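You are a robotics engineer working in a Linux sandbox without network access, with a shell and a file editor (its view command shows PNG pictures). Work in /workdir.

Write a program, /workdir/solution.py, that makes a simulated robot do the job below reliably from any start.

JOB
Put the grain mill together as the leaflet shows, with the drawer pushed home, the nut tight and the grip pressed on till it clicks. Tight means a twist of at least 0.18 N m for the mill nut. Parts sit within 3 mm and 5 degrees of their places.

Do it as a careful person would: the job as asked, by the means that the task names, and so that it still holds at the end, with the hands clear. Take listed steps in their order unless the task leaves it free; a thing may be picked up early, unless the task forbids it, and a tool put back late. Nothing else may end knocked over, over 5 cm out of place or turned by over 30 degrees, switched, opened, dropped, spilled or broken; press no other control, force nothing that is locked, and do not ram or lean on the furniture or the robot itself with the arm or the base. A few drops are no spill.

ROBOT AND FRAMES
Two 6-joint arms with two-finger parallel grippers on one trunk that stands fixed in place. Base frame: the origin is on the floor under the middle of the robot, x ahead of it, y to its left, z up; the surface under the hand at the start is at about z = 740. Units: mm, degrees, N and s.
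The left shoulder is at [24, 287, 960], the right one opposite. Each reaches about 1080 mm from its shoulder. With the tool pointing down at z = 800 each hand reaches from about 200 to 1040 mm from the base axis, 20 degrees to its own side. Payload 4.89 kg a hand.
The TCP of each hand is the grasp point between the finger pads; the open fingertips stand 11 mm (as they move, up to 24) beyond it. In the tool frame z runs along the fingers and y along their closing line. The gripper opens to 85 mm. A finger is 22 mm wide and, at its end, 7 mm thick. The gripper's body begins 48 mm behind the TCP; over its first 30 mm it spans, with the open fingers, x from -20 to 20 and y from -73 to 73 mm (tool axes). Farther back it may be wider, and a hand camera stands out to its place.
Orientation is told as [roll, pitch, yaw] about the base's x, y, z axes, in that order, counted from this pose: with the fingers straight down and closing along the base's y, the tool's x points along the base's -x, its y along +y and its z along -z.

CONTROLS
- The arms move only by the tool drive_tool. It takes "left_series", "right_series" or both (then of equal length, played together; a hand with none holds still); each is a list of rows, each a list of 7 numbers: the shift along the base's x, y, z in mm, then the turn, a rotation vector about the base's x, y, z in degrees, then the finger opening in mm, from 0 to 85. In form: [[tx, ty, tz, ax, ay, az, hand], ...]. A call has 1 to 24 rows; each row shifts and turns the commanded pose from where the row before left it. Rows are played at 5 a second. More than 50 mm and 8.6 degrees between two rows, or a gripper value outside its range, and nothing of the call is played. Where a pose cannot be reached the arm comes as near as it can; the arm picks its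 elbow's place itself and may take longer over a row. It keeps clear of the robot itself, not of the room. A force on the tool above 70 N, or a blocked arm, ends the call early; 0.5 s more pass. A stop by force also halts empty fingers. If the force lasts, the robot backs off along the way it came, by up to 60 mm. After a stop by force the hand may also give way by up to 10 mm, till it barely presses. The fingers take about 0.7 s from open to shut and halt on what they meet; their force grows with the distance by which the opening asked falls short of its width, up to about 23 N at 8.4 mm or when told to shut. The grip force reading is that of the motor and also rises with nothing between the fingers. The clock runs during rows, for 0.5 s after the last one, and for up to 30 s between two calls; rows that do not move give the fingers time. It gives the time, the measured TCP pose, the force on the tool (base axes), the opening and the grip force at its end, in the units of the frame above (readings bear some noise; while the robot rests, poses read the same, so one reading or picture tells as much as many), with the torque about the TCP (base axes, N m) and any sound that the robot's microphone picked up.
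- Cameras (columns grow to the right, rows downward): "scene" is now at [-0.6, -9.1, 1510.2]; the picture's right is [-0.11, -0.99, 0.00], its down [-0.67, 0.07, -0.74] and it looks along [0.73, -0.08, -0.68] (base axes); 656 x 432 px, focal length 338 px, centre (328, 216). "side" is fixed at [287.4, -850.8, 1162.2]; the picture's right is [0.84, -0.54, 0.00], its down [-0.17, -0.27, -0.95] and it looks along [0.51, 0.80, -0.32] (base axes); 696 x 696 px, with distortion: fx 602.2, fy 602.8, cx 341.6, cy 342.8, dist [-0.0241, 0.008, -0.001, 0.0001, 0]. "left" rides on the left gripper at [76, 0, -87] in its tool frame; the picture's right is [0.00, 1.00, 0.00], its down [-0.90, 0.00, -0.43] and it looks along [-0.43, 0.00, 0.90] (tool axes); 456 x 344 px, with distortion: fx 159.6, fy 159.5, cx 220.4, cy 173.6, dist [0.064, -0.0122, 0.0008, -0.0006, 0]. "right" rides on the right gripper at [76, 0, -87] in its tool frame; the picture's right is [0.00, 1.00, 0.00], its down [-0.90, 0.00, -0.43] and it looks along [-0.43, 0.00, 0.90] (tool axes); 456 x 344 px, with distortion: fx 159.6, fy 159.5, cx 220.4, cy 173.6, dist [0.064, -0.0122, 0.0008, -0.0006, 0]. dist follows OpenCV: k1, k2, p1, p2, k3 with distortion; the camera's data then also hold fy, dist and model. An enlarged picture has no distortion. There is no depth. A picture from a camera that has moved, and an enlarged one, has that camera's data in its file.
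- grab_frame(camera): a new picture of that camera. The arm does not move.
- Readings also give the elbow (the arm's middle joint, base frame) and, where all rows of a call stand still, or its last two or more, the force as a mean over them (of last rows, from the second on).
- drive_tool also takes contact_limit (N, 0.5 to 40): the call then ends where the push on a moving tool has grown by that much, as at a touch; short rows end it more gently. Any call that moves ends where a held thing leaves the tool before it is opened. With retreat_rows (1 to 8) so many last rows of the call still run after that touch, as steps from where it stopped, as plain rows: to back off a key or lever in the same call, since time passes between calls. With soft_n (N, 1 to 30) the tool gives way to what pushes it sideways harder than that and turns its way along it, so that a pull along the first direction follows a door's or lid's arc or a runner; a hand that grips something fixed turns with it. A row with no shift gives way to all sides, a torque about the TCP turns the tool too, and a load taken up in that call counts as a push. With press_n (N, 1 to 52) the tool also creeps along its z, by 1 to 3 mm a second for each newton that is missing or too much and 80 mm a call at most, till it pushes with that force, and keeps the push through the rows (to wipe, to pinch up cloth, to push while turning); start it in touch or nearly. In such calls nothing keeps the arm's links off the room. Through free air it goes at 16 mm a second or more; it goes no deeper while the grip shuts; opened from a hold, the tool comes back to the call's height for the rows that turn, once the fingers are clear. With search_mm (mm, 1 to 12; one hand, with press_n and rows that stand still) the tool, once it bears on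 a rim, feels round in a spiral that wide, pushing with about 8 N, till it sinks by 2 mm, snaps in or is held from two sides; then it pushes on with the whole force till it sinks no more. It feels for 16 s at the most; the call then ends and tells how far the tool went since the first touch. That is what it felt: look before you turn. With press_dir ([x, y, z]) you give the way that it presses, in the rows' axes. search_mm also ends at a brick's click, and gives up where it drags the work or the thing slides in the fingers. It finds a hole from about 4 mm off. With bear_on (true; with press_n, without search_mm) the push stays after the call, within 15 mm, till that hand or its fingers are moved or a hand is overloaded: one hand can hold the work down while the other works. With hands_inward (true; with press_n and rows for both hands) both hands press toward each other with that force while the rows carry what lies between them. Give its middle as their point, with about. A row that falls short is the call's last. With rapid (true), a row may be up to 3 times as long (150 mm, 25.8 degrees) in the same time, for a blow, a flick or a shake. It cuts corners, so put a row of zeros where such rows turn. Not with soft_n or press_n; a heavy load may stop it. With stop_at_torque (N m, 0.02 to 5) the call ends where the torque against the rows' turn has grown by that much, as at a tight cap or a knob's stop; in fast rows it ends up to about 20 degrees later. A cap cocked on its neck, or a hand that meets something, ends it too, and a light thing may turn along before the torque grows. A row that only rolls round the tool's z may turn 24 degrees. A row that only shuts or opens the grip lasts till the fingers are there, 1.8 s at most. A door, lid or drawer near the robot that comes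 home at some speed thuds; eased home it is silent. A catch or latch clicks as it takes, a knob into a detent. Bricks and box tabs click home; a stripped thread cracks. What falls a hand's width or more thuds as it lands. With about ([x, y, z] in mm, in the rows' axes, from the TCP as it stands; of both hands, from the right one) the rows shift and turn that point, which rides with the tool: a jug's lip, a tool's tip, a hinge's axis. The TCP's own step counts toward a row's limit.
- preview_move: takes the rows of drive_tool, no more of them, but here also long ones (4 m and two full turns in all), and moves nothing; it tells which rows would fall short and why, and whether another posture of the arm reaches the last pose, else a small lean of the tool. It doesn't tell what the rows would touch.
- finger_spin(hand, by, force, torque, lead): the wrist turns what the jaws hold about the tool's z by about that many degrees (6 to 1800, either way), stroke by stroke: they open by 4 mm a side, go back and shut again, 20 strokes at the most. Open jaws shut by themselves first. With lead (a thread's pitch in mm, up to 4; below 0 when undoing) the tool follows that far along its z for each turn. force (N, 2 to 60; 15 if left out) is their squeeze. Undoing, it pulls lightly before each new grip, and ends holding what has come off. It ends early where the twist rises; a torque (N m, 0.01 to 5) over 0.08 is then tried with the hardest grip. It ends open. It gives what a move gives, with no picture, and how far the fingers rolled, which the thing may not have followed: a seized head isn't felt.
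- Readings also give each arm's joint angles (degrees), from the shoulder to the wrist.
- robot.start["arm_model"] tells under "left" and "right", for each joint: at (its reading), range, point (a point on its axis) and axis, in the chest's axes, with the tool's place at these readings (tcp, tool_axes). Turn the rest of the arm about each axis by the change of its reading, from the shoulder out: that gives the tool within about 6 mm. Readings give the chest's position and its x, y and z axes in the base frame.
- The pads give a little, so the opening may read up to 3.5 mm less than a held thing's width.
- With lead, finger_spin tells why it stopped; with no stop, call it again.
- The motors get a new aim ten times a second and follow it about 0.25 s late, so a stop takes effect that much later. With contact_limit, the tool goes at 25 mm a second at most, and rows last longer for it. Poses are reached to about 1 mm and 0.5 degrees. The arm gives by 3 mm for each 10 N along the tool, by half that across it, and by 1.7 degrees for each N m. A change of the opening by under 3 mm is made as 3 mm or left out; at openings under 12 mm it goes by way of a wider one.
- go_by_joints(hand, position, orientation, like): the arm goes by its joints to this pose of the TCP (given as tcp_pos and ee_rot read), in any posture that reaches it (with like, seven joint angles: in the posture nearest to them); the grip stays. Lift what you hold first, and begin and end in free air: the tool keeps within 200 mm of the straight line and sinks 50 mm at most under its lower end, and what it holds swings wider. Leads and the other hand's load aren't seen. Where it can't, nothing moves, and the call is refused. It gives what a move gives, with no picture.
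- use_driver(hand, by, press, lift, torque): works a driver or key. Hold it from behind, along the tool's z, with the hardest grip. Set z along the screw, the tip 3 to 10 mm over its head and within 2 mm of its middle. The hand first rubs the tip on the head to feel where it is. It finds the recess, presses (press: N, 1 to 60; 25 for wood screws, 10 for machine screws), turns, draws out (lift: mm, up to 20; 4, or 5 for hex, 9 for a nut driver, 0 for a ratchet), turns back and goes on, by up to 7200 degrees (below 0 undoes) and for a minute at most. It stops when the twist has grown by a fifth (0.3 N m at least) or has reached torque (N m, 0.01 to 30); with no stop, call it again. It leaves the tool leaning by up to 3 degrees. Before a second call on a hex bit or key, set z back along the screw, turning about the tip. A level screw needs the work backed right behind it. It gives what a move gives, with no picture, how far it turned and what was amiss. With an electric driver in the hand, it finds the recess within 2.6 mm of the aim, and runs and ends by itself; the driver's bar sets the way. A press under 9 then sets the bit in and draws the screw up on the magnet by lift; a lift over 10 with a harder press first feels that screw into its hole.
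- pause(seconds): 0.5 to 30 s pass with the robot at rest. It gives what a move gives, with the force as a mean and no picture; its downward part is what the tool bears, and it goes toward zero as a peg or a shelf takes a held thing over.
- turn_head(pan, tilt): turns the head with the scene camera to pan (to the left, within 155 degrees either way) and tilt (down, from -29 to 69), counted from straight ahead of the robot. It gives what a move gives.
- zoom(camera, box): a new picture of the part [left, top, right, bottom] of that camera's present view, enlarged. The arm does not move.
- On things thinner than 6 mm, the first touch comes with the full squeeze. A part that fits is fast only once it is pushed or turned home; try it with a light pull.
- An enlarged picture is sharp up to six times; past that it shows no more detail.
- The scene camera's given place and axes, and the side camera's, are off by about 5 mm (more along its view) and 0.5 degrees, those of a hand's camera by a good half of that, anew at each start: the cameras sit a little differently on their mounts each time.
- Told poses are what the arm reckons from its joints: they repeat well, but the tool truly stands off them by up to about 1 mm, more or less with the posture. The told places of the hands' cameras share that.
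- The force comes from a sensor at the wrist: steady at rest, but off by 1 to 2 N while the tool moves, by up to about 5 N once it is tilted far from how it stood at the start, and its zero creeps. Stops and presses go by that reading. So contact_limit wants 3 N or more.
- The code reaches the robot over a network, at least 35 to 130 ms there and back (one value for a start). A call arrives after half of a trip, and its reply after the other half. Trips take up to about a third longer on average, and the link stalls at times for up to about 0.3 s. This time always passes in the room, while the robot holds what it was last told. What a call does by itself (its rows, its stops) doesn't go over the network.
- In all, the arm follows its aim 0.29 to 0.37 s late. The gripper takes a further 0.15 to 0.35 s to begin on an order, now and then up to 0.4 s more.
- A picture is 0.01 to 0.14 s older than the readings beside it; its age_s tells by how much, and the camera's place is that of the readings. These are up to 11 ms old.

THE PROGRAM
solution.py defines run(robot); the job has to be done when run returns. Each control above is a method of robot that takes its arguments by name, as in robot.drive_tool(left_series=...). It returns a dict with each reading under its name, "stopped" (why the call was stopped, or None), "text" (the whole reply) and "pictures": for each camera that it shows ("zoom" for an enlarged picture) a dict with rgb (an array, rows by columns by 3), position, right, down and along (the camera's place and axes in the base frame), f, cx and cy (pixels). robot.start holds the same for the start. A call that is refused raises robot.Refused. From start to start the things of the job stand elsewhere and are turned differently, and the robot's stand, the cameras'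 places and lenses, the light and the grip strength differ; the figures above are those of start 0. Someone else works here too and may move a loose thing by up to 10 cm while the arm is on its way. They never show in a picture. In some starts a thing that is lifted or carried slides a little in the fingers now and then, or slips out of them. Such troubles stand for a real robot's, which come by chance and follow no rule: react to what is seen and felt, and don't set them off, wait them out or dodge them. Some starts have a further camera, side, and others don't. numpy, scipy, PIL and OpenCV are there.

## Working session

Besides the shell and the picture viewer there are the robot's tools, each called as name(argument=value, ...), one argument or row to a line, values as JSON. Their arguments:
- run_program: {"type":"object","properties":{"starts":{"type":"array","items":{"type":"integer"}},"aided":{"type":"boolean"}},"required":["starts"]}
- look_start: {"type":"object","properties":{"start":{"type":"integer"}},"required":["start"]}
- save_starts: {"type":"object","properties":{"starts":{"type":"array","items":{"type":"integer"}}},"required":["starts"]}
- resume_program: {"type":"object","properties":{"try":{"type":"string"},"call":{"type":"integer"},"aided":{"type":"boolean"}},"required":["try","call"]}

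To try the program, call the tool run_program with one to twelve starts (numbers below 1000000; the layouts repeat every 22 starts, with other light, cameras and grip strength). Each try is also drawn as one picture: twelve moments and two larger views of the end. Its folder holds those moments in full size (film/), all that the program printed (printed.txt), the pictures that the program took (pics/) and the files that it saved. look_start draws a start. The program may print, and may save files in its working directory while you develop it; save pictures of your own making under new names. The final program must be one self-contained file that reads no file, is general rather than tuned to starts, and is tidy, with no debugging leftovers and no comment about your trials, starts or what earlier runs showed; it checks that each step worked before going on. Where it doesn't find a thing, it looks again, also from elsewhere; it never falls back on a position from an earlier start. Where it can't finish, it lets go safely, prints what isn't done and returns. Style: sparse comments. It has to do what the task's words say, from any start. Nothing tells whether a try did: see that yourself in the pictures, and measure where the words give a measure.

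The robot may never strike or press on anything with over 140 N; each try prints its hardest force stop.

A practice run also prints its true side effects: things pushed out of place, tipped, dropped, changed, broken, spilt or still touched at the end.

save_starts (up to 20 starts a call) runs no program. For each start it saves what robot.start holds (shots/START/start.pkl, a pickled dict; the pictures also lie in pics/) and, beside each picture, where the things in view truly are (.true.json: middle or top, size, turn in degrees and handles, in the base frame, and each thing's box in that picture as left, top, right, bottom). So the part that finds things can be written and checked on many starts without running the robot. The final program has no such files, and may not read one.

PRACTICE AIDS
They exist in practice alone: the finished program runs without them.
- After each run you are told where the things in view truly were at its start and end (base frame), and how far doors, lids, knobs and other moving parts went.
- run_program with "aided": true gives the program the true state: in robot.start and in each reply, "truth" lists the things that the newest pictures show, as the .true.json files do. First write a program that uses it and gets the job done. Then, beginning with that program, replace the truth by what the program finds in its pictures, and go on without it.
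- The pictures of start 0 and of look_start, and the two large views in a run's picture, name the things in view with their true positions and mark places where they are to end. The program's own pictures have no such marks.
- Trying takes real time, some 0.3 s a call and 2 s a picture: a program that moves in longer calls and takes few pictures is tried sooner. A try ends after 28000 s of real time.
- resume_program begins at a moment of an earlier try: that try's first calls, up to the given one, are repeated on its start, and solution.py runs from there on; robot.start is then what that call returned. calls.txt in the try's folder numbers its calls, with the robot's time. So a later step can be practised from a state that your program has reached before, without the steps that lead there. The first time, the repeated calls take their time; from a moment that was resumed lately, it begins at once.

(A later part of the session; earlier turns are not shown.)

```bash
cd /workdir; cat src/g_work.py
```

```text
# ---------------------------------------------------------------- taking and placing

SEEN = 0.45
FURROWS_SHOW = 0.09


class Way:
    """Where a part is to go: the grasps that may be used, the poses in which it may end, the offset from which it
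    comes in, and how far above the end the fingers may stop."""

    def __init__(self, grasps, ends, back, short=0.0):
        self.grasps, self.ends, self.back, self.short = grasps, ends, back, short

    def choices(self, hold, width):
        return self.ends, np.zeros(len(self.ends))


class WayAside(Way):
    """To one of some open spots, as near the right way up as the grasp allows; the part topples the rest."""

    def __init__(self, name, spots):
        super().__init__(all_grasps(name), None, UP * 40)
        self.name = name
        self.spots = np.array([shift(*spot) @ turn('z', a) for spot in spots for a in range(0, 360, 20)])

    def choices(self, hold, width):
        shape, usual, ends, costs = SHAPES[self.name], ATTITUDES[self.name][0], [], []
        for T in [usual] + [turn('y', lean) @ DOWN @ hold for lean in range(-90, 91, 10)]:
            T = resting(shape, shift(*-apply(T, shape.middle)) @ T)
            drop = max(3 - apply(T @ inverse(hold), Gripper.at(width).points)[:, 2].min(), 0)
            if drop < 25:
                ends += list(self.spots @ shift(z=drop) @ T)
                costs += [askew(self.name, T) / 8 + drop / 4] * len(self.spots)
        return np.array(ends), np.array(costs)


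def askew(name, pose):
    """By how many degrees a part is off its usual tilt."""
    off = abs(angle_between(pose[:3, 2], UP) - angle_between(ATTITUDES[name][0][:3, 2], UP))
    return min(off, 180 - off) if name == 'washer' else off


def best_fit(shape, starts, *arguments):
    return max((fit(shape, T, *arguments) for T in starts), key=lambda result: result[1])


def squared(name, pose):
    """A lying round part's pose, turned about its axis so that its y is level."""
    lying = name in (*ROUND, 'runner') and abs(pose[2, 2]) < 0.9
    return pose @ turn('z', heading(-pose[2, :3])) if lying else pose


def flipped(pose):
    """A stone's pose with its faces swapped."""
    return pose @ shift(z=20) @ turn('x', 180)


def calmed(name, pose, pivot):
    """The nearest pose in which the part could rest on a level floor, turned about a point of its own."""
    up = max((pose[:3, :3] @ attitude[2, :3] for attitude in ATTITUDES[name]), key=lambda v: v[2])
    righting = unit(np.cross(up, UP)) * angle_between(up, UP)
    return nudged(pose, np.r_[0, 0, 0, righting], apply(pose, pivot))


class Worker(Cell):
    """Plans, takes and carries."""

    def place_costs(self, hand, hold, width, way, relief, leeway=0.0):
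        ends, cost = way.choices(hold, width)
        tools = shift(*leeway * unit(way.back)) @ ends @ inverse(hold)
        cost[~hand.reaches(tools @ shift(z=-45), relief)] = np.inf
        for offset, openings in ((UP * way.short, [width, width + 8]), (way.back, [width])):
            able = np.isfinite(cost)
            cost[able] += hand.strain(shift(*offset) @ tools[able], relief, openings)
        return cost

    def pick_costs(self, hand, grasps, pose, relief):
        at = pose @ np.array([g.frame for g in grasps])
        turned = 3 - np.einsum('nij,ij->n', at[:, :3, :3], hand.pose[:3, :3])
        cost = np.array([g.cost for g in grasps]) + np.where(at[:, 2, 2] < -0.3, turned / 10, np.inf)
        for T in self.missed:
            cost += 8 * (np.linalg.norm(at[:, :3, 3] - T[:3, 3], axis=1) < 14) * (abs(at[:, :3, 1] @ T[:3, 1]) > 0.85)
        for width, opening in {(g.width, g.opening) for g in grasps}:
            sized = np.array([(g.width, g.opening) == (width, opening) for g in grasps])
            for poses in (at, at @ shift(z=-20), at @ shift(z=-45), shift(z=25) @ at):
                shut = poses is at
                able = np.flatnonzero(np.isfinite(cost) & sized)
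                cost[able] += hand.strain(poses[able], relief, [opening] + [width] * shut) * (1 if shut else 0.2)
        return cost

    def plan(self, name, way, hands=None, without=None):
        """The hand and grasp that take the part most easily from where it is to the end of the way, if any do."""
        relief, least, best = self.relief(name, without), np.inf, (None, None)
        any_spin = isinstance(way, WayAside) and name in (*ROUND, 'runner')
        for hand in hands or self.hands:
            picks, known = self.pick_costs(hand, way.grasps, self.poses[name], relief) + 0.3 * hand.parked, {}
            for k in np.argsort(picks):
                if picks[k] >= least or len(known) == 80:
                    break
                grasp, hold = way.grasps[k], inverse(way.grasps[k].settled)
                kind = tuple(hold[:3, 2:].round(2).flat) if any_spin else k
                if kind not in known:
                    known[kind] = self.place_costs(hand, hold, grasp.width, way, relief).min()
                if picks[k] + known[kind] < least:
                    least, best = picks[k] + known[kind], (hand, grasp)
        log('plan', name, type(way).__name__, round(least, 1), best[0] and best[0].side, best[1] and ((self.poses[name] @ best[1].frame)[:3, 2].round(2), inverse(best[1].frame)[:3, 3].round(0), round(best[1].cost, 1)))  # DEV
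        return best

    def stances(self, hand, poses, points, things):
        """Those of the poses that are clear, with how well each shows the points."""
        relief, poses, points = self.relief(), np.array(poses), points[::max(1, len(points) // 40)]
        clear = hand.reaches(poses, relief, 1) & (relief.room(placed(poses, hand.body())) >= 10)
        return [(hand.sees(T, points, things).mean(), T) for T in poses[clear]]

    def upper_half(self, name):
        points = apply(self.poses[name], SHAPES[name].cloud)
        return points[np.argsort(-points[:, 2])[:len(points) // 2]]

    def aside(self, hand, name, near):
        """A list with the place beside and above `near` that shows a part best; empty if none is clear."""
        offsets = [offset + UP * rise for offset in ring(75, 8) for rise in (25, 70)] + [-near[:3, 2] * 60]
        poses = [shift(*offset) @ near for offset in offsets]
        stances = self.stances(hand, poses, self.upper_half(name), self.things(name))
        return [T for _, T in sorted(stances, key=lambda r: distance(r[1], hand.pose) / 2000 - r[0])[:1]]

    def inspect(self, name):
        """Looks at a part from above, from two sides, to learn how it lies."""
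        points = self.upper_half(name)
        top = np.r_[points[:, :2].mean(0), points[:, 2].max()]
        poses = [shift(*top + UP * rise) @ turn('z', a) @ DOWN @ shift(10)
                 for a in range(0, 360, 30) for rise in (55, 110, 170)]
        for hand in sorted(self.hands, key=lambda hand: distance(hand.perch, self.poses[name])):
            stances = [(sight - T[2, 3] / 400, T) for sight, T in self.stances(hand, poses, points, self.things(name))]
            pairs = [(a + b, A, B) for (a, A), (b, B) in itertools.combinations(stances, 2)
                     if 80 < np.linalg.norm(twist_between(A, B)) < 130]
            if pairs:
                hand.set_fingers(85)
                self.study(hand, name, best_of(pairs)[1:])
                break
        self.unsure.discard(name)

    def has_tube(self, name):
        """Whether the runner's tube shows on a stone, seen at a slant from two sides."""
        pose, others = self.poses[name], self.things('runner', 'bed stone')
        pose = flipped(pose) if pose[2, 2] < -0.7 else pose
        points, stances = apply(pose, SHAPES['runner'].cloud), []
        hand = min(self.hands, key=lambda hand: distance(hand.perch, pose))
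        for offset in ring(250, 12):
            poses = [shift(*(pose[:3, 3] + offset)[:2], 1075) @ turn('z', a) @ shift(76) @ DOWN
                     for a in range(-120, 121, 30)]
            stances += [(sight - abs(heading(-T[:3, 0])) / 900, T)
                        for sight, T in self.stances(hand, poses, points, others)]
        views = []
        for T in best_of((a + b - distance(A, B) / 3000, A, B) for (a, A), (b, B) in itertools.combinations(stances, 2)
                         if distance(A, B) > 250)[1:]:
            hand.travel(T)
            views += hand.view_of(points, 25)
        starts = [pose] + [shift(z=z) @ calmed('runner', pose, (0, 0, 20)) for z in (0, 7)]
        pose = best_fit(SHAPES['runner'], starts, views, (4, 4, 3, 3, 3, 10), (4, 3, 2, 1.2), others)[0]
        share = best_fit(TUBE, [pose @ turn('z', a) for a in (0, 20, 40)], views, (1.5, 1.5, 1.5, 1, 1, 10),
                         (2, 1.2, 0.8), others)[1]
        log('tube', name, round(share, 2), err('runner', pose)); snap('tube', views, [(SHAPES['runner'], pose)])  # DEV
        return share > 0.5

    def take_stock(self, shots, names):
        """The stones look alike from above; they change names if each one belies its own."""
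        super().take_stock(shots, names)
        stones = [name for name in ('runner', 'bed stone') if name in self.poses]
        if 'bed stone' in names and 'bed stone' in self.poses: self.has_tube('bed stone')  # DEV
        if 'bed stone' in names and all(self.has_tube(name) != (name == 'runner') for name in stones):
            for name, pose in [(name, self.poses.pop(name)) for name in stones]:
                self.poses['bed stone' if name == 'runner' else 'runner'] = flipped(pose) if pose[2, 2] < -0.7 else pose
            self.unsure |= {'runner', 'bed stone'}

    def refit(self, name, views):
        """Fits a loose part to close views, from more starts if one does not settle it."""
        shape, pose, others = SHAPES[name], self.poses[name], self.things(name)
        middle = apply(pose, shape.middle)
        sight = unit(sum(unit(middle - view.pose[:3, 3]) for view in views))

        def best(starts, tilt):
            fits = [fit(shape, T, views, (4, 4, 3, tilt, tilt, 5 if len(turns_for(name, T, 180)) > 1 else 0.01),
                        (3, 2, 1.2, 0.7, 0.5), others) for T in starts]
            found, share = max(fits, key=lambda result: result[1])
            return squared(name, found), share

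        starts = [pose @ turn('z', a) for a in ((0, 20, 40) if name == 'runner' else (0,))]
        if name == 'nut' or (name in self.unsure and name in ROUND):
            lies = [turn('z', a) @ T @ shift(*-shape.middle) for T in ATTITUDES[name] for a in turns_for(name, T, 30)]
            floor = apply(pose, shape.cloud)[:, 2].min()
            starts += [shift(*middle[:2], floor) @ resting(shape, T) for T in lies]
        found, share = best(starts, 4)
        if share < 0.65:
            found, share = best([found] + [shift(*d) @ pose for d in (-9 * sight, 9 * sight, *ring(5, 4))], 4)
        calm, calm_share = best([calmed(name, found, shape.middle)], 0.01)
        log('refit', name, round(share, 2), round(calm_share, 2), round(angle_between(found[:3, 2], UP), 1))  # DEV
        if calm_share > share - 0.05:
            found, share = calm, calm_share
        if name == 'bed stone':
            found = self.furrowed(found, views)
        return self.supported(name, found, sight), share

    @staticmethod
    def furrowed(pose, views):
        """Of the bed stone's pose and its flipped twin, the one that has the furrows where they show."""
        twins = [pose, flipped(pose)]
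        _, k, view = best_of((unit(view.pose[:3, 3] - pose[:3, 3]) @ T[:3, 2], k, view)
                             for k, T in enumerate(twins) for view in views)
        log('furrows', k, round(furrows_aligned(twins[k], [view])[1], 3))  # DEV
        return squared('bed stone', twins[k if furrows_aligned(twins[k], [view])[1] > FURROWS_SHOW else 1 - k])

    def study(self, hand, name, stances, views=()):
        """Looks at a loose part from each stance and corrects its pose; returns all the views."""
        shape, views, found = SHAPES[name], list(views), self.poses[name]
        for T in stances:
            hand.travel(T)
            latest = hand.view_of(apply(self.poses[name], shape.cloud), 25 if name in self.unsure else 12)
            views += latest
            found, share = self.refit(name, views) if latest else (found, 0.0)
            still = fit(shape, found, latest, (1, 1, 1, 0.01, 0.01, 0.01), (1.5, 0.8), self.things(name))[1]
            log('study', name, round(share, 2), round(still, 2), 'moved', (apply(found, shape.middle) - apply(self.poses[name], shape.middle)).round(1), 'tilt', round(angle_between(found[:3, 2], UP), 1), err(name, found))  # DEV
            snap('study_' + name, views, [(shape, found)])  # DEV
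            if min(share, still) < SEEN:
                self.lose(name, 'is not where it was', self.poses[name])
        self.poses[name] = found
        return views

    def find_slot(self, hand, views):
        """Turns the bed stone's pose so that its x runs along the slot; returns whether a mouth of it showed."""
        name = 'bed stone'
        pose, others, relief = furrows_aligned(self.poses[name], views)[0], self.things(name), self.relief()
        mouths = np.array([pose @ turn('z', a) @ shift(29.1, 0, 3) for a in range(0, 360, 30)])
        places = ((-38, 0, 0, 75), (-25, 20, 0, 75), (-25, 0, 70, 75), (-25, 0, -70, 75), (0, -30, 120, 70),
                  (0, -30, -120, 70), (-38, 0, 0, 150), (-20, 0, 110, 130), (-20, 0, -110, 130))
        stances = np.array([shift(*pose[:3, 3]) @ turn('z', a) @ turn('y', lean) @ DOWN @ shift(x, y, -back)
                            for a in range(0, 360, 20) for lean, x, y, back in places])
        stances = stances[hand.reaches(stances, relief, 3) & (relief.room(placed(stances, hand.body())) >= 10)]
        shows = np.zeros((len(stances), 6))
        for k, T in enumerate(stances):
            facing = np.einsum('ij,ij->i', unit(apply(T, CAMERA[:3, 3]) - mouths[:, :3, 3]), mouths[:, :3, 0])
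            shows[k] = (facing * hand.sees(T, mouths[:, :3, 3], others, 1)).reshape(2, 6).max(0)
        dark, shown = np.zeros(6), np.zeros(6)
        for _ in range(4):
            gain = np.maximum(np.minimum(shows, 0.6) - shown, 0).sum(1)
            if gain.max(initial=0) < 0.1:
                break
            k = np.argmax(gain - np.array([np.linalg.norm(twist_between(T, hand.pose)) for T in stances]) / 400)
            hand.travel(stances[k])
            for view in hand.view_of(apply(pose, SHAPES[name].cloud), 4):
                near = fit(SHAPES[name], pose, [view], (1, 1, 1, 0.01, 0.01, 0.01), (1.2, 0.7, 0.4), others)[0]
                seen, facing = notch_evidence(near, view, others)
                dark = np.where(facing > shown, seen, dark)
                log('notch', seen, facing, shows[k])  # DEV
                snap('notch', [view], [(SHAPES[name], near)])  # DEV
            shown = np.maximum(shown, shows[k])
            if dark.max() > 0.28:
                break
        self.poses[name] = pose @ turn('z', 30 * np.argmax(dark))
        log('slot', dark, err(name, self.poses[name]))  # DEV
        return np.diff(np.sort(dark))[-1] > (0.15 if shown.min() < 0.4 else 0.06)

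    def close_on(self, hand, name, grasp):
        """Moves in and shuts the fingers; returns where the intended grasp lies in the tool's frame."""
        at, gripper = self.poses[name] @ grasp.frame, Gripper.at(grasp.width)
        tips = apply(at, gripper.points[gripper.is_finger])
        # A grasp close to the floor takes its height from a touch.
        low = (tips[:, 2] - self.relief(name).under(tips)).min() < (4 if name == 'washer' else 2.5)
        deeper = UP * -5 * low
        hand.settle(at @ shift(z=-32))
        if hand.feel(at[:3, 2] * 26, 5, 4) or hand.feel(at[:3, 3] + deeper - hand.pose[:3, 3], 4, 1.2):
            if (inverse(at) @ hand.pose)[2, 3] < -3:
                hand.slide(at[:3, 2] * -45)
                raise Setback(f'the fingers met something on the way to the {name}')
            hand.slide(UP * 1.2)
        hand.set_fingers(0)
        log('closed', name, hand.width, hand.read('grip_force'), hand.read('force'), (hand.pose[:3, 3] - at[:3, 3]).round(1))  # DEV
        if not -4.5 < hand.width - grasp.width < 3:
            hand.withdraw(grasp.opening)
            raise Setback(f'the fingers did not close on the {name}')
        return inverse(hand.pose) @ at

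    def line_up(self, hand, name, way, views):
        """Brings the open hand before a part, looking again after each large move; returns the grasp, if any."""
        for _ in range(3):
            grasp = self.plan(name, way, [hand])[1]
            if grasp is None:
                break
            if abs(hand.opening - grasp.opening) > 1:
                hand.set_fingers(grasp.opening)
            before = self.poses[name] @ grasp.frame @ shift(z=-45)
            if not alike(before, hand.pose, 12, 25):
                views = self.study(hand, name, [before], views)
            if alike(before, self.poses[name] @ grasp.frame @ shift(z=-45), 6, 6):
                return grasp
        return None

    def take(self, name, way, slot=False):
        """Takes a part up in a grasp that suits the way; returns the hand, or None if there is no such grasp."""
        if name in self.unsure:
            self.inspect(name)
        hand, grasp = self.plan(name, way)
        if hand is None or (slot and askew(name, self.poses[name]) > 20):
            return None
        hand.set_fingers(grasp.opening)
        before = self.poses[name] @ grasp.frame @ shift(z=-45)
        views = self.study(hand, name, [*self.aside(hand, name, before), before])
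        if slot and not self.find_slot(hand, views):
            return None
        grasp = self.line_up(hand, name, way, views)
        if grasp is None:
            return None
        self.missed.append(self.poses[name] @ grasp.frame)
        try:
            miss = self.close_on(hand, name, grasp)
        except Setback:
            self.unsure.add(name)
            if self.on_mill(name):
                self.lose(name, 'was not between the fingers', self.poses[name])
            raise
        hand.holds, hand.held_width = name, hand.width
        hand.hold = shift(miss[0, 3], 0, miss[2, 3]) @ inverse(grasp.settled)
        self.lost.pop(name, None)
        pose, mill = self.poses.pop(name), self.poses['housing']
        threaded = np.hypot(*(pose - mill)[:2, 3]) < 6
        hand.slide(UP * (mill[2, 3] + SHAFT_TOP + 15 - pose[2, 3] if threaded else 25), 5)
        log('lifted', hand.width, hand.read('force'), hand.read('moment'))  # DEV
        self.check_load(hand)
        self.missed.clear()
        return hand

    def check_load(self, hand):
        """Measures how the part sits in the fingers."""
        shape, tool = SHAPES[hand.holds], hand.pose
        expected = tool @ hand.hold
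        views = hand.view_of(apply(expected, shape.cloud), 12)
        arguments = views, (1.5, 0.7, 1.5, 2, 4, 2), (2, 1.2, 0.7, 0.4), self.things(), tool[:3, :3]
        pose, share = fit(shape, expected, *arguments)
        for spins in ((0,), (-26, -13, 13, 26) * (hand.holds == 'crank')):
            if share < 0.7:
                slides = itertools.product((-5, 0, 5), (-4, 0, 4, 9), (-10, 0, 10), spins)
                starts = [tool @ shift(x, 0, z) @ turn('y', a) @ hand.hold @ turn('z', b) for x, z, a, b in slides]
                pose, share = best_fit(shape, [pose] + starts, *arguments)
        if hand.holds in ROUND:
            pose = pose @ turn('z', -twist_between(np.eye(4), inverse(expected) @ pose)[2])
        if hand.holds == 'bed stone':
            aligned, contrast = furrows_aligned(pose, views)
            pose = aligned if contrast > FURROWS_SHOW else pose
        log('load', hand.holds, round(share, 2), (apply(inverse(tool) @ pose, shape.middle) - apply(hand.hold, shape.middle)).round(2), twist_between(hand.hold, inverse(tool) @ pose).round(1), err(hand.holds, pose))  # DEV
        snap('load_' + hand.holds, views, [(shape, pose)])  # DEV
        if share < SEEN:
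            raise Setback(f'the {hand.holds} has shifted in the fingers')
        hand.hold = inverse(tool) @ pose

    def best_end(self, hand, way):
        """The index of the way's end that suits the held part best."""
        cost = self.place_costs(hand, hand.hold, hand.held_width, way, self.relief(), 3.0)
        ends = way.choices(hand.hold, hand.held_width)[0]
        roll = hand.arm.joints(ends @ inverse(hand.hold))[:, 5] - hand.arm.joints(hand.pose)[5]
        cost += np.nan_to_num(np.abs(roll)) / 200
        if np.isinf(cost.min()):
            raise Setback(f'the {hand.holds} cannot be placed from this grasp')
        return np.argmin(cost)

    def let_go(self, hand, gap=14):
        name, hand.holds = hand.holds, None
        self.poses[name] = hand.pose @ hand.hold
        hand.withdraw(hand.held_width + gap)

    def way_aside(self, name):
        """To the roomiest spot on each side of the table's near part."""
        taken = cKDTree(np.argwhere(self.relief(name).height[::4, ::4] > TABLE + 1) * 4 * Relief.CELL + Relief.ORIGIN)
        best = []
        for hand in self.hands:
            spots = np.array([(max(self.front + 170, 480) + x, y * hand.outward)
                              for x in range(0, 200, 20) for y in range(40, 460, 20)])
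            room = np.minimum(taken.query(spots)[0] - SHAPES[name].radius, 90)
            remote = np.linalg.norm(spots - (600, 260 * hand.outward), axis=1)
            best.append((*spots[np.argmax(room - remote / 10)], TABLE))
        return WayAside(name, best)

    def put_down(self, hand):
        """Lowers the held part onto an open spot by touch."""
        name, way = hand.holds, self.way_aside(hand.holds)
        end = way.choices(hand.hold, hand.held_width)[0][self.best_end(hand, way)]
        goal = end @ inverse(hand.hold)
        hand.travel(shift(*way.back) @ goal)
        hand.sink(goal[2, 3] - 15)
        self.let_go(hand)
        log('put down', name, self.poses[name][:3, 3], 'askew', round(askew(name, end)), 'tool', goal[:3, 2], (hand.pose @ shift(z=45) - goal)[:3, 3].round(1))  # DEV
        if askew(name, end) > 8:
            self.unsure.add(name)

    def set_aside(self, name):
        """Moves a part to an open spot and rights it, or else moves a loose part that hems it in."""
        self.require(name)
        loose = [other for other in PARTS if other in self.poses and other not in self.fitted]
        for other in sorted(loose, key=lambda other: distance(self.poses[other], self.poses[name]))[:4]:
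            if other == name or self.plan(name, self.way_aside(name), without=other)[0]:
                hand = self.take(other, self.way_aside(other))
                if hand:
                    self.put_down(hand)
                    return self.survey() if other in self.unsure else None
        self.lose(name, 'cannot be reached', self.poses[name])
```

```bash
cd /workdir; cat src/h_job.py src/i_run.py
```

```text
# ---------------------------------------------------------------- the job

PERIOD = {'bed stone': 180, 'runner': 60, 'crank': 360}
# How far above its seat a part may be when the fingers leave it.
SHORT_OF_SEAT = {'washer': 10.5, 'nut': 9.5, 'grip': 12.0}
DRAWER_AJAR = 43.0
HEX_PLAY = 4.3
PITCH = 1.5
TIGHT = 0.18
TRIES = 11


class Assembler(Worker):
    def draw_near(self):
        """Slides the housing by its shaft to where both hands can work on it from above."""
        mill, relief = self.poses['housing'], self.relief('housing')
        boards = [T[0, 3] for name, T in self.poses.items() if name.startswith('board')]
        wanted = np.clip(min(boards, default=mill[0, 3]) - 200, 620, 690) - mill[0, 3]
        if wanted > -40:
            return
        rim = apply(mill, [(x, y, 4) for x, y in rounded_square(84.7, 18)])
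        rim = np.concatenate([np.linspace(a, b, 12) for a, b in zip(rim, np.roll(rim, 1, 0))])
        moves = [np.array([wanted * share, side, 0]) for share in (1, 0.8, 0.6, 0.4) for side in range(-60, 61, 10)]
        rooms = [relief.room(np.vstack(rim + np.linspace(0.15, 1, 12)[:, None, None] * move), 0) for move in moves]
        _, move, room = best_of(((room >= 5, -move[0], room, -abs(mill[1, 3] + move[1]) - 2 * abs(move[1])), move, room)
                                for move, room in zip(moves, rooms))
        log('move', move, room)  # DEV
        grasps = [g._replace(cost=g.cost + 12 * (1 - abs(unit(move) @ (mill @ g.frame)[:3, 1]))) for g in SHAFT_GRASPS]
        hand, grasp = self.plan('housing', Way(grasps, np.array([shift(*move) @ mill]), -move / 2))
        if hand is None or room < 2:
            return
        hand.set_fingers(grasp.opening)
        hand.travel(mill @ grasp.frame @ shift(z=-70))
        if fit(SHAPES['housing'], mill, hand.view_of(apply(mill, SHAPES['housing'].cloud)), (2, 2, 1, 0.02, 0.02, 1),
               (2, 1.2, 0.8), self.things('housing'))[1] < SEEN:
            raise Setback('the housing is not where it was')
        self.close_on(hand, 'housing', grasp)
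        start = hand.pose
        hand.feel(move, 32, 5)
        self.note('housing', shift(*hand.pose[:3, 3] - start[:3, 3]) @ mill)
        hand.withdraw(grasp.opening, 70)
        self.measure(hand, 'housing', shift(z=60) @ hand.pose, apply(self.poses['housing'], SHAFT_TIP.cloud))

    def seat(self, name):
        mill = self.poses['housing']
        if name == 'crank':
            return mill @ SEATS[name] @ turn('z', wrap(twist_between(mill, self.poses['runner'])[2], 60))
        if name == 'grip':
            return mill @ turn('z', twist_between(mill, self.poses['crank'])[2]) @ SEATS[name]
        return mill @ SEATS[name]

    def way_in(self, name):
        seat = self.seat(name)
        if name == 'drawer':
            return Way(GRASPS[name], np.array([seat @ shift(y=-DRAWER_AJAR)]), seat[:3, 1] * (DRAWER_AJAR - 105))
        ends = np.array([seat @ turn('z', a) for a in range(0, 360, PERIOD.get(name, 20))])
        return Way(GRASPS[name], ends, UP * (self.tip_height(name) + 25 - seat[2, 3]), 9.0 * (name == 'washer'))

    def tip_height(self, name):
        """The height of the shaft's or pin's tip that the part has to pass."""
        if name == 'grip':
            return self.poses['crank'][2, 3] + PIN_TIP.high[2]
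        return self.poses['housing'][2, 3] + SHAFT_TOP

    def bring(self, name):
        """Gets a part into a hand, in a grasp from which it can be fitted; if need be, by way of an open spot."""
        inspected = False
        for _ in range(7):
            self.require(name)
            inspected |= name in self.unsure
            hand = len(self.missed) < 2 and self.take(name, self.way_in(name), slot=name == 'bed stone')
            if hand:
                return hand
            if inspected:
                self.set_aside(name)
            else:
                self.unsure.add(name)
        raise Setback(f'no grasp suits the {name}')

    def measure(self, hand, name, pose, focus):
        """Measures the housing, or the crank on it, from two places near a pose; returns close views of the focus."""
        shape, known = SHAPES[name], self.poses[name]
        small = hand.holds in ('washer', 'nut')
        radii = (75, 90) if small else (40, 75)
        poses = [shift(*offset + UP * 12) @ pose for radius in radii for offset in ring(radius, 8)]
        stances = self.stances(hand, poses, focus, self.things())
        if not stances:
            raise Setback(f'there is no room to look at the {name}')

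        def merit(pair):
            (sight, first), (other_sight, second) = pair
            over_hopper = small and distance((first + second) / 2, pose) < 62
            return (sight + other_sight + min(distance(first, second), 90) / 150 - over_hopper
                    - distance(first, hand.pose) / 3000 - distance(second, pose) / 500)

        wide, close = [], []
        for _, T in max(itertools.product(stances, stances), key=merit):
            hand.travel(T)
            wide += hand.view_of(apply(known, shape.cloud))
            close += hand.view_of(focus, 16)
        arguments = wide, (5, 5, 0.7, 0.03, 0.03, 3), (4, 3, 2, 1.2, 0.7), self.things(name)
        found, share = fit(shape, known, *arguments)
        if share < 0.6:
            found, share = best_fit(shape, [found] + [known @ turn('z', a) for a in (-12, 12, -24, 24)], *arguments)
        log('mill', name, round(share, 2), (found[:3, 3] - known[:3, 3]).round(1), round(twist_between(known, found)[2], 1), err(name, found))  # DEV
        snap('mill', wide + close, [(shape, found)])  # DEV
        if share < SEEN:
            raise Setback(f'the {name} is not where it was')
        self.note(name, found)
        return close

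    def present(self, hand):
        """Carries the held part before its place and measures both; returns the pose in which the part is to end."""
        name, way = hand.holds, self.way_in(hand.holds)
        k, rise = self.best_end(hand, way), UP * (30 if name == 'drawer' else 0)
        base, tip = ('crank', PIN_TIP) if name == 'grip' else ('housing', SHAFT_TIP)
        focus = [(x, -50, z) for x in (-44, 44) for z in (15, 40, 68)] if name == 'drawer' else tip.cloud
        before = shift(*way.back + rise) @ way.ends[k] @ inverse(hand.hold)
        views = self.measure(hand, base, before, apply(self.poses[base], focus))
        end = self.way_in(name).ends[k]
        if name == 'crank':
            starts = [self.poses['runner'] @ turn('z', a) for a in (0, -10, 10, -20, 20, 30)]
            found, share = best_fit(HEX, starts, views, (1, 1, 0.5, 0.01, 0.01, 4), (1.2, 0.7, 0.4), self.things())
            log('hex', round(share, 2), round(twist_between(self.poses['runner'], found)[2], 1), err('runner', found))  # DEV
            snap('hex', views, [(HEX, found)])  # DEV
            self.poses['runner'] = self.poses['runner'] @ turn('z', twist_between(self.poses['runner'], found)[2])
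            end = self.seat(name)
        if name != 'drawer':
            found, share = fit(tip, self.poses[base], views, (1.5, 1.5, 0.7, 0.01, 0.01, 0.01), (1.2, 0.7, 0.4, 0.25),
                               self.things(base))
            log('tip', round(share, 2), (found - self.poses[base])[:3, 3].round(2))  # DEV
            if share > SEEN:
                self.note(base, found)
                end[:3, 3] = apply(found, (CRANK_THROW, 0, 8) if name == 'grip' else SEATS[name][:3, 3])
        hand.travel(shift(*way.back + rise) @ end @ inverse(hand.hold))
        self.check_load(hand)
        return end

    def confirm(self, hand, name, end):
        """Looks whether a part that was let go sits as meant."""
        shape, self.poses[name], meant = SHAPES[name], end, inverse(self.poses['housing']) @ end
        points = apply(end, shape.cloud[shape.cloud[:, 1] < 0] if name == 'drawer' else shape.cloud)
        views = self.measure(hand, 'housing', shift(z=20) @ hand.pose, points)
        end = self.poses['housing'] @ meant
        if name == 'drawer':
            starts, spread = [end @ shift(y=-y) for y in (0, 5, 10, 15, 20)], (1, 3, 0.01, 0.01, 0.01, 1)
        else:
            starts = [shift(z=4) @ end] + [end @ turn('z', a) for a in (range(-21, 22, 7) if name == 'crank' else (0,))]
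            spread = (1.5, 1.5, 2, 1, 1, 0.01 if name in ROUND else 4)
        found, share = best_fit(shape, starts, views, spread, (2, 1.2, 0.7, 0.5), self.things(name), end[:3, :3])
        off, tilt = (inverse(end) @ found)[:3, 3], angle_between(found[:3, 2], UP)
        log('confirm', name, round(share, 2), off.round(1), round(tilt, 1), round(twist_between(end, found)[2], 1), err(name, found))  # DEV
        snap('confirm_' + name, views, [(shape, found)])  # DEV
        if share < SEEN or np.linalg.norm(off) > 3 or tilt > 4.5:
            self.poses[name] = found
            self.unsure.add(name)
            raise Setback(f'the {name} does not sit in its place')
        self.poses[name] = end @ turn('z', twist_between(end, found)[2])

    def lose(self, name, how, seen_last):
        """A part that goes missing over its seat is sought there first."""
        if name == PARTS[len(self.fitted)] != 'drawer' and name not in self.lost:
            off = (seen_last - self.seat(name))[:3, 3]
            if np.hypot(*off[:2]) < (25 if name == 'hopper' else 7):
                self.poses[name], self.lost[name] = shift(*-off) @ seen_last, [seen_last[:3, 3]]
                self.unsure.add(name)
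                raise Setback(f'the {name} {how}')
        super().lose(name, how, seen_last)

    def engaged(self, name):
        """Whether a part is already in its opening, on its thread or on its pin."""
        if name not in self.poses:
            return False
        off = inverse(self.seat(name)) @ self.poses[name]
        return (np.abs(off[:3, 3]) < ((5, 66, 5) if name == 'drawer' else (5, 5, 14))).all() and off[2, 2] > 0.97

    def fit_drawer(self):
        if not self.engaged('drawer'):
            self.slide_in(self.bring('drawer'))
        self.push_drawer()

    def slide_in(self, hand):
        """Takes the height from a touch on the base plate, then tries the opening straight on and to either side."""
        end, back = self.present(hand), self.way_in('drawer').back
        for side in (0, 0, 1.5, -1.5, 3, -3):
            start = shift(*back + end[:3, 0] * side) @ end @ inverse(hand.hold)
            hand.settle(shift(z=4) @ start)
            if hand.feel(UP * -9, 3, 0.5):
                start[2, 3] = hand.pose[2, 3]
            log('drawer height', (start - shift(*back) @ end @ inverse(hand.hold))[2, 3].round(1))  # DEV
            hand.settle(shift(z=0.6) @ start)
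            hand.feel(-back, 6, 3)
            if distance(hand.pose, shift(*-back) @ start) < 18:
                return self.let_go(hand, 8)
            hand.follow([start, start, shift(z=25) @ start], 10)
            self.check_load(hand)
        raise Setback('the drawer does not slide in')

    def push_with(self, pushes, back, name):
        """The hand and the pose, of those given, in which shut fingers push most easily, coming from `back`."""
        relief, costs = self.relief(name), []
        for hand in self.hands:
            roll = np.nan_to_num(np.abs(hand.arm.joints(pushes) - hand.arm.joints(hand.pose))[:, 5])
            strain = hand.strain(pushes, relief, [0]) + hand.strain(shift(*back) @ pushes, relief, [0])
            costs.append(strain + hand.parked + roll / 300)
        if np.isinf(np.min(costs)):
            raise Setback('there is no room to push')
        h, k = np.unravel_index(np.argmin(costs), np.shape(costs))
        self.hands[h].set_fingers(0)
        return self.hands[h], pushes[k]

    def push_drawer(self):
        home = self.seat('drawer')
        back = home[:3, 1] * ((inverse(home) @ self.poses['drawer'])[1, 3] - 12)
        pushes = np.array([home @ shift(0, -38, 21) @ turn('z', a) @ DOWN @ shift(z=-fingertip(0)) for a in (90, -90)])
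        hand, push = self.push_with(pushes, back, 'drawer')
        hand.travel(shift(*back - push[:3, 2] * 45) @ push)
        hand.follow([shift(*back) @ push], 5, contact_limit=5)
        hand.feel(-back + home[:3, 1] * 6, 7, 1.5)
        log('pushed', (inverse(home) @ (hand.pose - push))[:3, 3].round(1))  # DEV
        hand.slide(home[:3, 1] * -15)
        hand.withdraw(60, 70)
        self.confirm(hand, 'drawer', home)

    def thread(self, hand, end):
        """Passes the held part over the shaft or pin and down to its seat; if that fails, lifts it off again."""
        name, goal = hand.holds, end @ inverse(hand.hold)
        above = shift(z=self.tip_height(name) + 4 - end[2, 3]) @ goal
        hand.settle(above)
        height, stalls = np.inf, 0
        while stalls < 2:
            before, height = height, hand.sink(goal[2, 3] - 3) - 3
            log('bears', name, (hand.pose - goal)[:3, 3].round(1), hand.read('force'))  # DEV
            if height >= SHORT_OF_SEAT.get(name, 2.0):
                self.check_load(hand)
                height = (hand.pose @ hand.hold - end)[2, 3]
            if height < SHORT_OF_SEAT.get(name, 2.0):
                return True
            if not alike(end @ inverse(hand.hold), goal, 3, 5):
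                break
            stalls += before - height < 1.5
            if stalls and name == 'crank':
                wiggle = [np.r_[0, 0, 0, 0, 0, a] for a in [1.5] * 5 + [-1.5] * 10 + [1.5] * 5]
                hand.rows(wiggle, press_n=3, press_dir=[0, 0, -1])
            if stalls < 2:
                hand.rows([np.zeros(6)], press_n=5, search_mm=3, press_dir=[0, 0, -1])
                hand.slide(UP * 1.5)
        hand.slide(UP * (self.tip_height(name) + 24 - (hand.pose @ hand.hold)[2, 3]), 5)
        return False

    def set_on(self, name):
        """Brings a part and sets it on the shaft or pin; returns the hand that still holds it, and its seat."""
        hand = self.bring(name)
        for _ in range(3):
            end = self.present(hand)
            if self.thread(hand, end):
                return hand, end
        raise Setback(f'the {name} does not go on')

    def fit_on_shaft(self, name):
        hand, end = self.set_on(name)
        self.let_go(hand)
        self.confirm(hand, name, end)
        if name == 'crank':
            self.aim_crank()

    @property
    def crank_offset(self):
        """The turn in degrees that would make the crank point as on the leaflet."""
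        return twist_between(self.poses['crank'], self.poses['housing'] @ SEATS['crank'])[2]

    def aim_crank(self):
        """Turns the crank by its pin until it points as on the leaflet; it swings past by the hexagon's play, so
        that the runner comes along."""
        for tolerance in (1.8, 2.2, 2.6, 3):
            spin = np.clip(self.crank_offset, -60, 60)
            if abs(spin) < tolerance:
                return
            angles = [*np.linspace(0, spin + np.sign(spin) * HEX_PLAY, 13)[1:], spin + np.sign(spin) * HEX_PLAY, spin]
            arc_of = [nudged(np.eye(4), np.r_[0, 0, 0, UP * a], self.poses['housing'][:3, 3]) for a in angles]
            hand, grasp = self.plan('crank', Way(PIN_GRASPS, arc_of[-1:] @ self.poses['crank'], UP * 30))
            if hand is None:
                break
            hand.set_fingers(grasp.opening)
            hand.travel(self.poses['crank'] @ grasp.frame @ shift(z=-45))
            self.close_on(hand, 'crank', grasp)
            start = hand.pose
            hand.follow(arc_of @ start, 12, contact_limit=10)
            turned = self.poses['crank'] @ turn('z', twist_between(start, hand.pose)[2])
            hand.withdraw(grasp.opening)
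            self.confirm(hand, 'crank', turned)
        raise Setback('the crank does not point as on the leaflet')

    def fit_nut(self):
        """The nut may drag the crank round; turning that back eases the nut, so it is then tightened anew."""
        hand = self.screw_on()
        for _ in range(2):
            self.measure(hand, 'crank', hand.pose, apply(self.poses['crank'], PIN_TIP.cloud))
            if abs(self.crank_offset) < 3.5:
                break
            self.aim_crank()
            hand = self.screw_on()

    def screw_on(self):
        if self.engaged('nut'):
            hand, grasp = self.plan('nut', self.way_in('nut'))
            if hand is None:
                raise Setback('the nut cannot be reached')
            hand.set_fingers(grasp.opening)
            nut = self.poses['nut']
            self.measure(hand, 'housing', nut @ grasp.frame @ shift(z=-45), apply(nut, SHAPES['nut'].cloud))
            self.poses['nut'] = self.seat('nut') @ shift(z=2)
            hand.travel(self.poses['nut'] @ grasp.frame @ shift(z=-45))
            self.close_on(hand, 'nut', grasp)
        else:
            hand, self.poses['nut'] = self.set_on('nut')
            hand.holds = None
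        self.tighten(hand)
        self.confirm(hand, 'nut', self.seat('nut'))
        return hand

    def tighten(self, hand):
        """Spins the nut down, then turns it on in small steps until the wrist reads a lasting twist."""
        seat, twist, stopped = self.seat('nut'), 0.0, None
        for _ in range(5):
            stopped = stopped or self.call('finger_spin', hand=hand.side, by=720, lead=PITCH, torque=0.3)['stopped']
            hand.opening = hand.width
            log('spun', stopped, self.reading.get('fingers rolled'), (hand.pose - seat)[:3, 3].round(1), hand.read('ee_rot'))  # DEV
        for _ in range(3):
            if twist < 1.6 * TIGHT:
                twist = max(twist, self.wrench(hand, seat))
        hand.slide(UP * 40)
        if twist < 1.25 * TIGHT:
            self.unsure.add('nut')
            raise Setback('the nut is not tight')

    @staticmethod
    def wrench(hand, seat):
        """One slow stroke on the nut; returns the greatest twist that it bore at rest."""
        grasps, twists = np.array([seat @ g.frame for g in GRASPS['nut']]), [0.0]
        roll = hand.arm.joints(grasps)[:, 5]
        hand.follow(hand.sweep(hand.pose, grasps[np.nanargmin(np.abs(roll) + 20 * grasps[:, 2, 3])], 45))
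        zero = hand.read('moment')[2]
        hand.set_fingers(0)
        while len(twists) < 24 and twists[-1] < 1.6 * TIGHT:
            hand.rows([np.r_[0, 0, 0, 0, 0, -2.5], np.zeros(6)])
            twists.append(hand.read('moment')[2] - zero)
        hand.set_fingers(46)
        log('twists', np.array(twists).round(2))  # DEV
        return max(twists)

    def fit_grip(self):
        self.require('grip')
        off = (inverse(self.poses['crank']) @ self.poses['grip'])[:3, 3]
        if abs(np.hypot(*off[:2]) - CRANK_THROW) < 5 and off[2] > 0:
            # A grip that is already on the pin shows where the crank has swung to.
            self.poses['crank'] = self.poses['crank'] @ turn('z', heading(off))
        if not self.engaged('grip'):
            hand, end = self.set_on('grip')
            self.sounds = ''
            self.let_go(hand)
        self.press_grip(self.seat('grip'))

    def press_grip(self, end):
        """Presses on the grip's top with shut fingers, harder and harder until it clicks."""
        top = end @ shift(z=SHAPES['grip'].high[2])
        pushes = np.array([top @ turn('z', a) @ DOWN @ shift(z=-fingertip(0)) for a in range(0, 360, 30)])
        hand, push = self.push_with(pushes, UP * 40, 'grip')
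        hand.travel(shift(z=40) @ push)
        hand.settle(shift(z=SHORT_OF_SEAT['grip'] + 6) @ push)
        hand.feel(UP * -(SHORT_OF_SEAT['grip'] + 10), 4)
        for force in (10, 14, 18, 22, 27, 33, 40):
            if 'snap' in self.sounds or hand.pose[2, 3] < push[2, 3] - 14:
                break
            hand.rows([np.zeros(6)] * 10, press_n=force)
            log('press', force, (hand.pose - push)[:3, 3].round(1), hand.read('force'), self.sounds)  # DEV
        hand.slide(UP * 12, 3)
        hand.withdraw(60, 35)
        if 'snap' not in self.sounds:
            self.unsure.add('grip')
            raise Setback('the grip did not click')
        self.confirm(hand, 'grip', end)

    def fit_part(self, name):
        if name in self.unsure and name in self.poses:
            self.inspect(name)
        special = {'drawer': self.fit_drawer, 'nut': self.fit_nut, 'grip': self.fit_grip}
        special.get(name, partial(self.fit_on_shaft, name))()
        self.fitted.append(name)

    def take_hopper_off(self):
        for part in ('washer', 'crank', 'hopper'):
            if part in self.poses and np.hypot(*(self.poses[part] - self.poses['housing'])[:2, 3]) < 6:
                self.set_aside(part)

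    def uncover(self, name):
        """Gets at a small part that has fallen into the hopper or lies under its rim, and sets it aside."""
        del self.fitted[PARTS.index('hopper'):]
        self.poses.pop(name, None)
        self.lost[name] = [self.poses['housing'][:3, 3]]
        with contextlib.suppress(Setback):
            self.persist(self.take_hopper_off)
            self.persist(self.set_aside, name)

    def clear_hands(self):
        for hand in sorted(self.hands, key=lambda hand: hand.parked):
            if hand.holds:
                self.put_down(hand)
            hand.park()

    def stand_back(self):
        """Ends with both hands empty and away from the work, as far as that can be done."""
        for _ in range(3):
            try:
                return self.clear_hands()
            except self.troubles as setback:
                print(f'Setback: {setback}.')
        for hand in self.hands:
            if hand.holds:
                with contextlib.suppress(*self.troubles):
                    hand.sink(TABLE)
                    self.let_go(hand)

    def persist(self, step, *arguments):
        """Does a step; after a setback it empties the hands, looks over the table again and starts the step anew."""
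        for attempt in range(TRIES):
            try:
                if attempt:
                    self.clear_hands()
                if attempt and step != self.explore:
                    self.survey()
                return step(*arguments)
            except self.troubles as setback:
                print(f'Setback: {setback}.')
                if not isinstance(setback, Setback): import traceback; log(traceback.format_exc())  # DEV
                log('SETBACK', setback); save_state(self, 'setback'); snap('setback', min(self.hands, key=lambda h: h.parked).tiles(), [])  # DEV
        raise Setback('too many setbacks')

    def assemble(self):
        self.persist(self.explore)
        self.persist(self.draw_near)
        self.fit_rest(['washer', 'nut'])

    def fit_rest(self, small):
        while len(self.fitted) < len(PARTS):
            name = PARTS[len(self.fitted)]
            save_state(self, 'before_' + name.replace(' ', '_'))  # DEV
            try:
                self.persist(self.fit_part, name)
            except Setback:
                if name not in small or self.engaged(name):
                    raise
                small.remove(name)
                self.uncover(name)
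def run(robot):
    cell = Assembler(robot)
    try:
        cell.assemble()
    except Setback:
        print('Not done:', ', '.join(name for name in PARTS if name not in cell.fitted))
    cell.stand_back()
```

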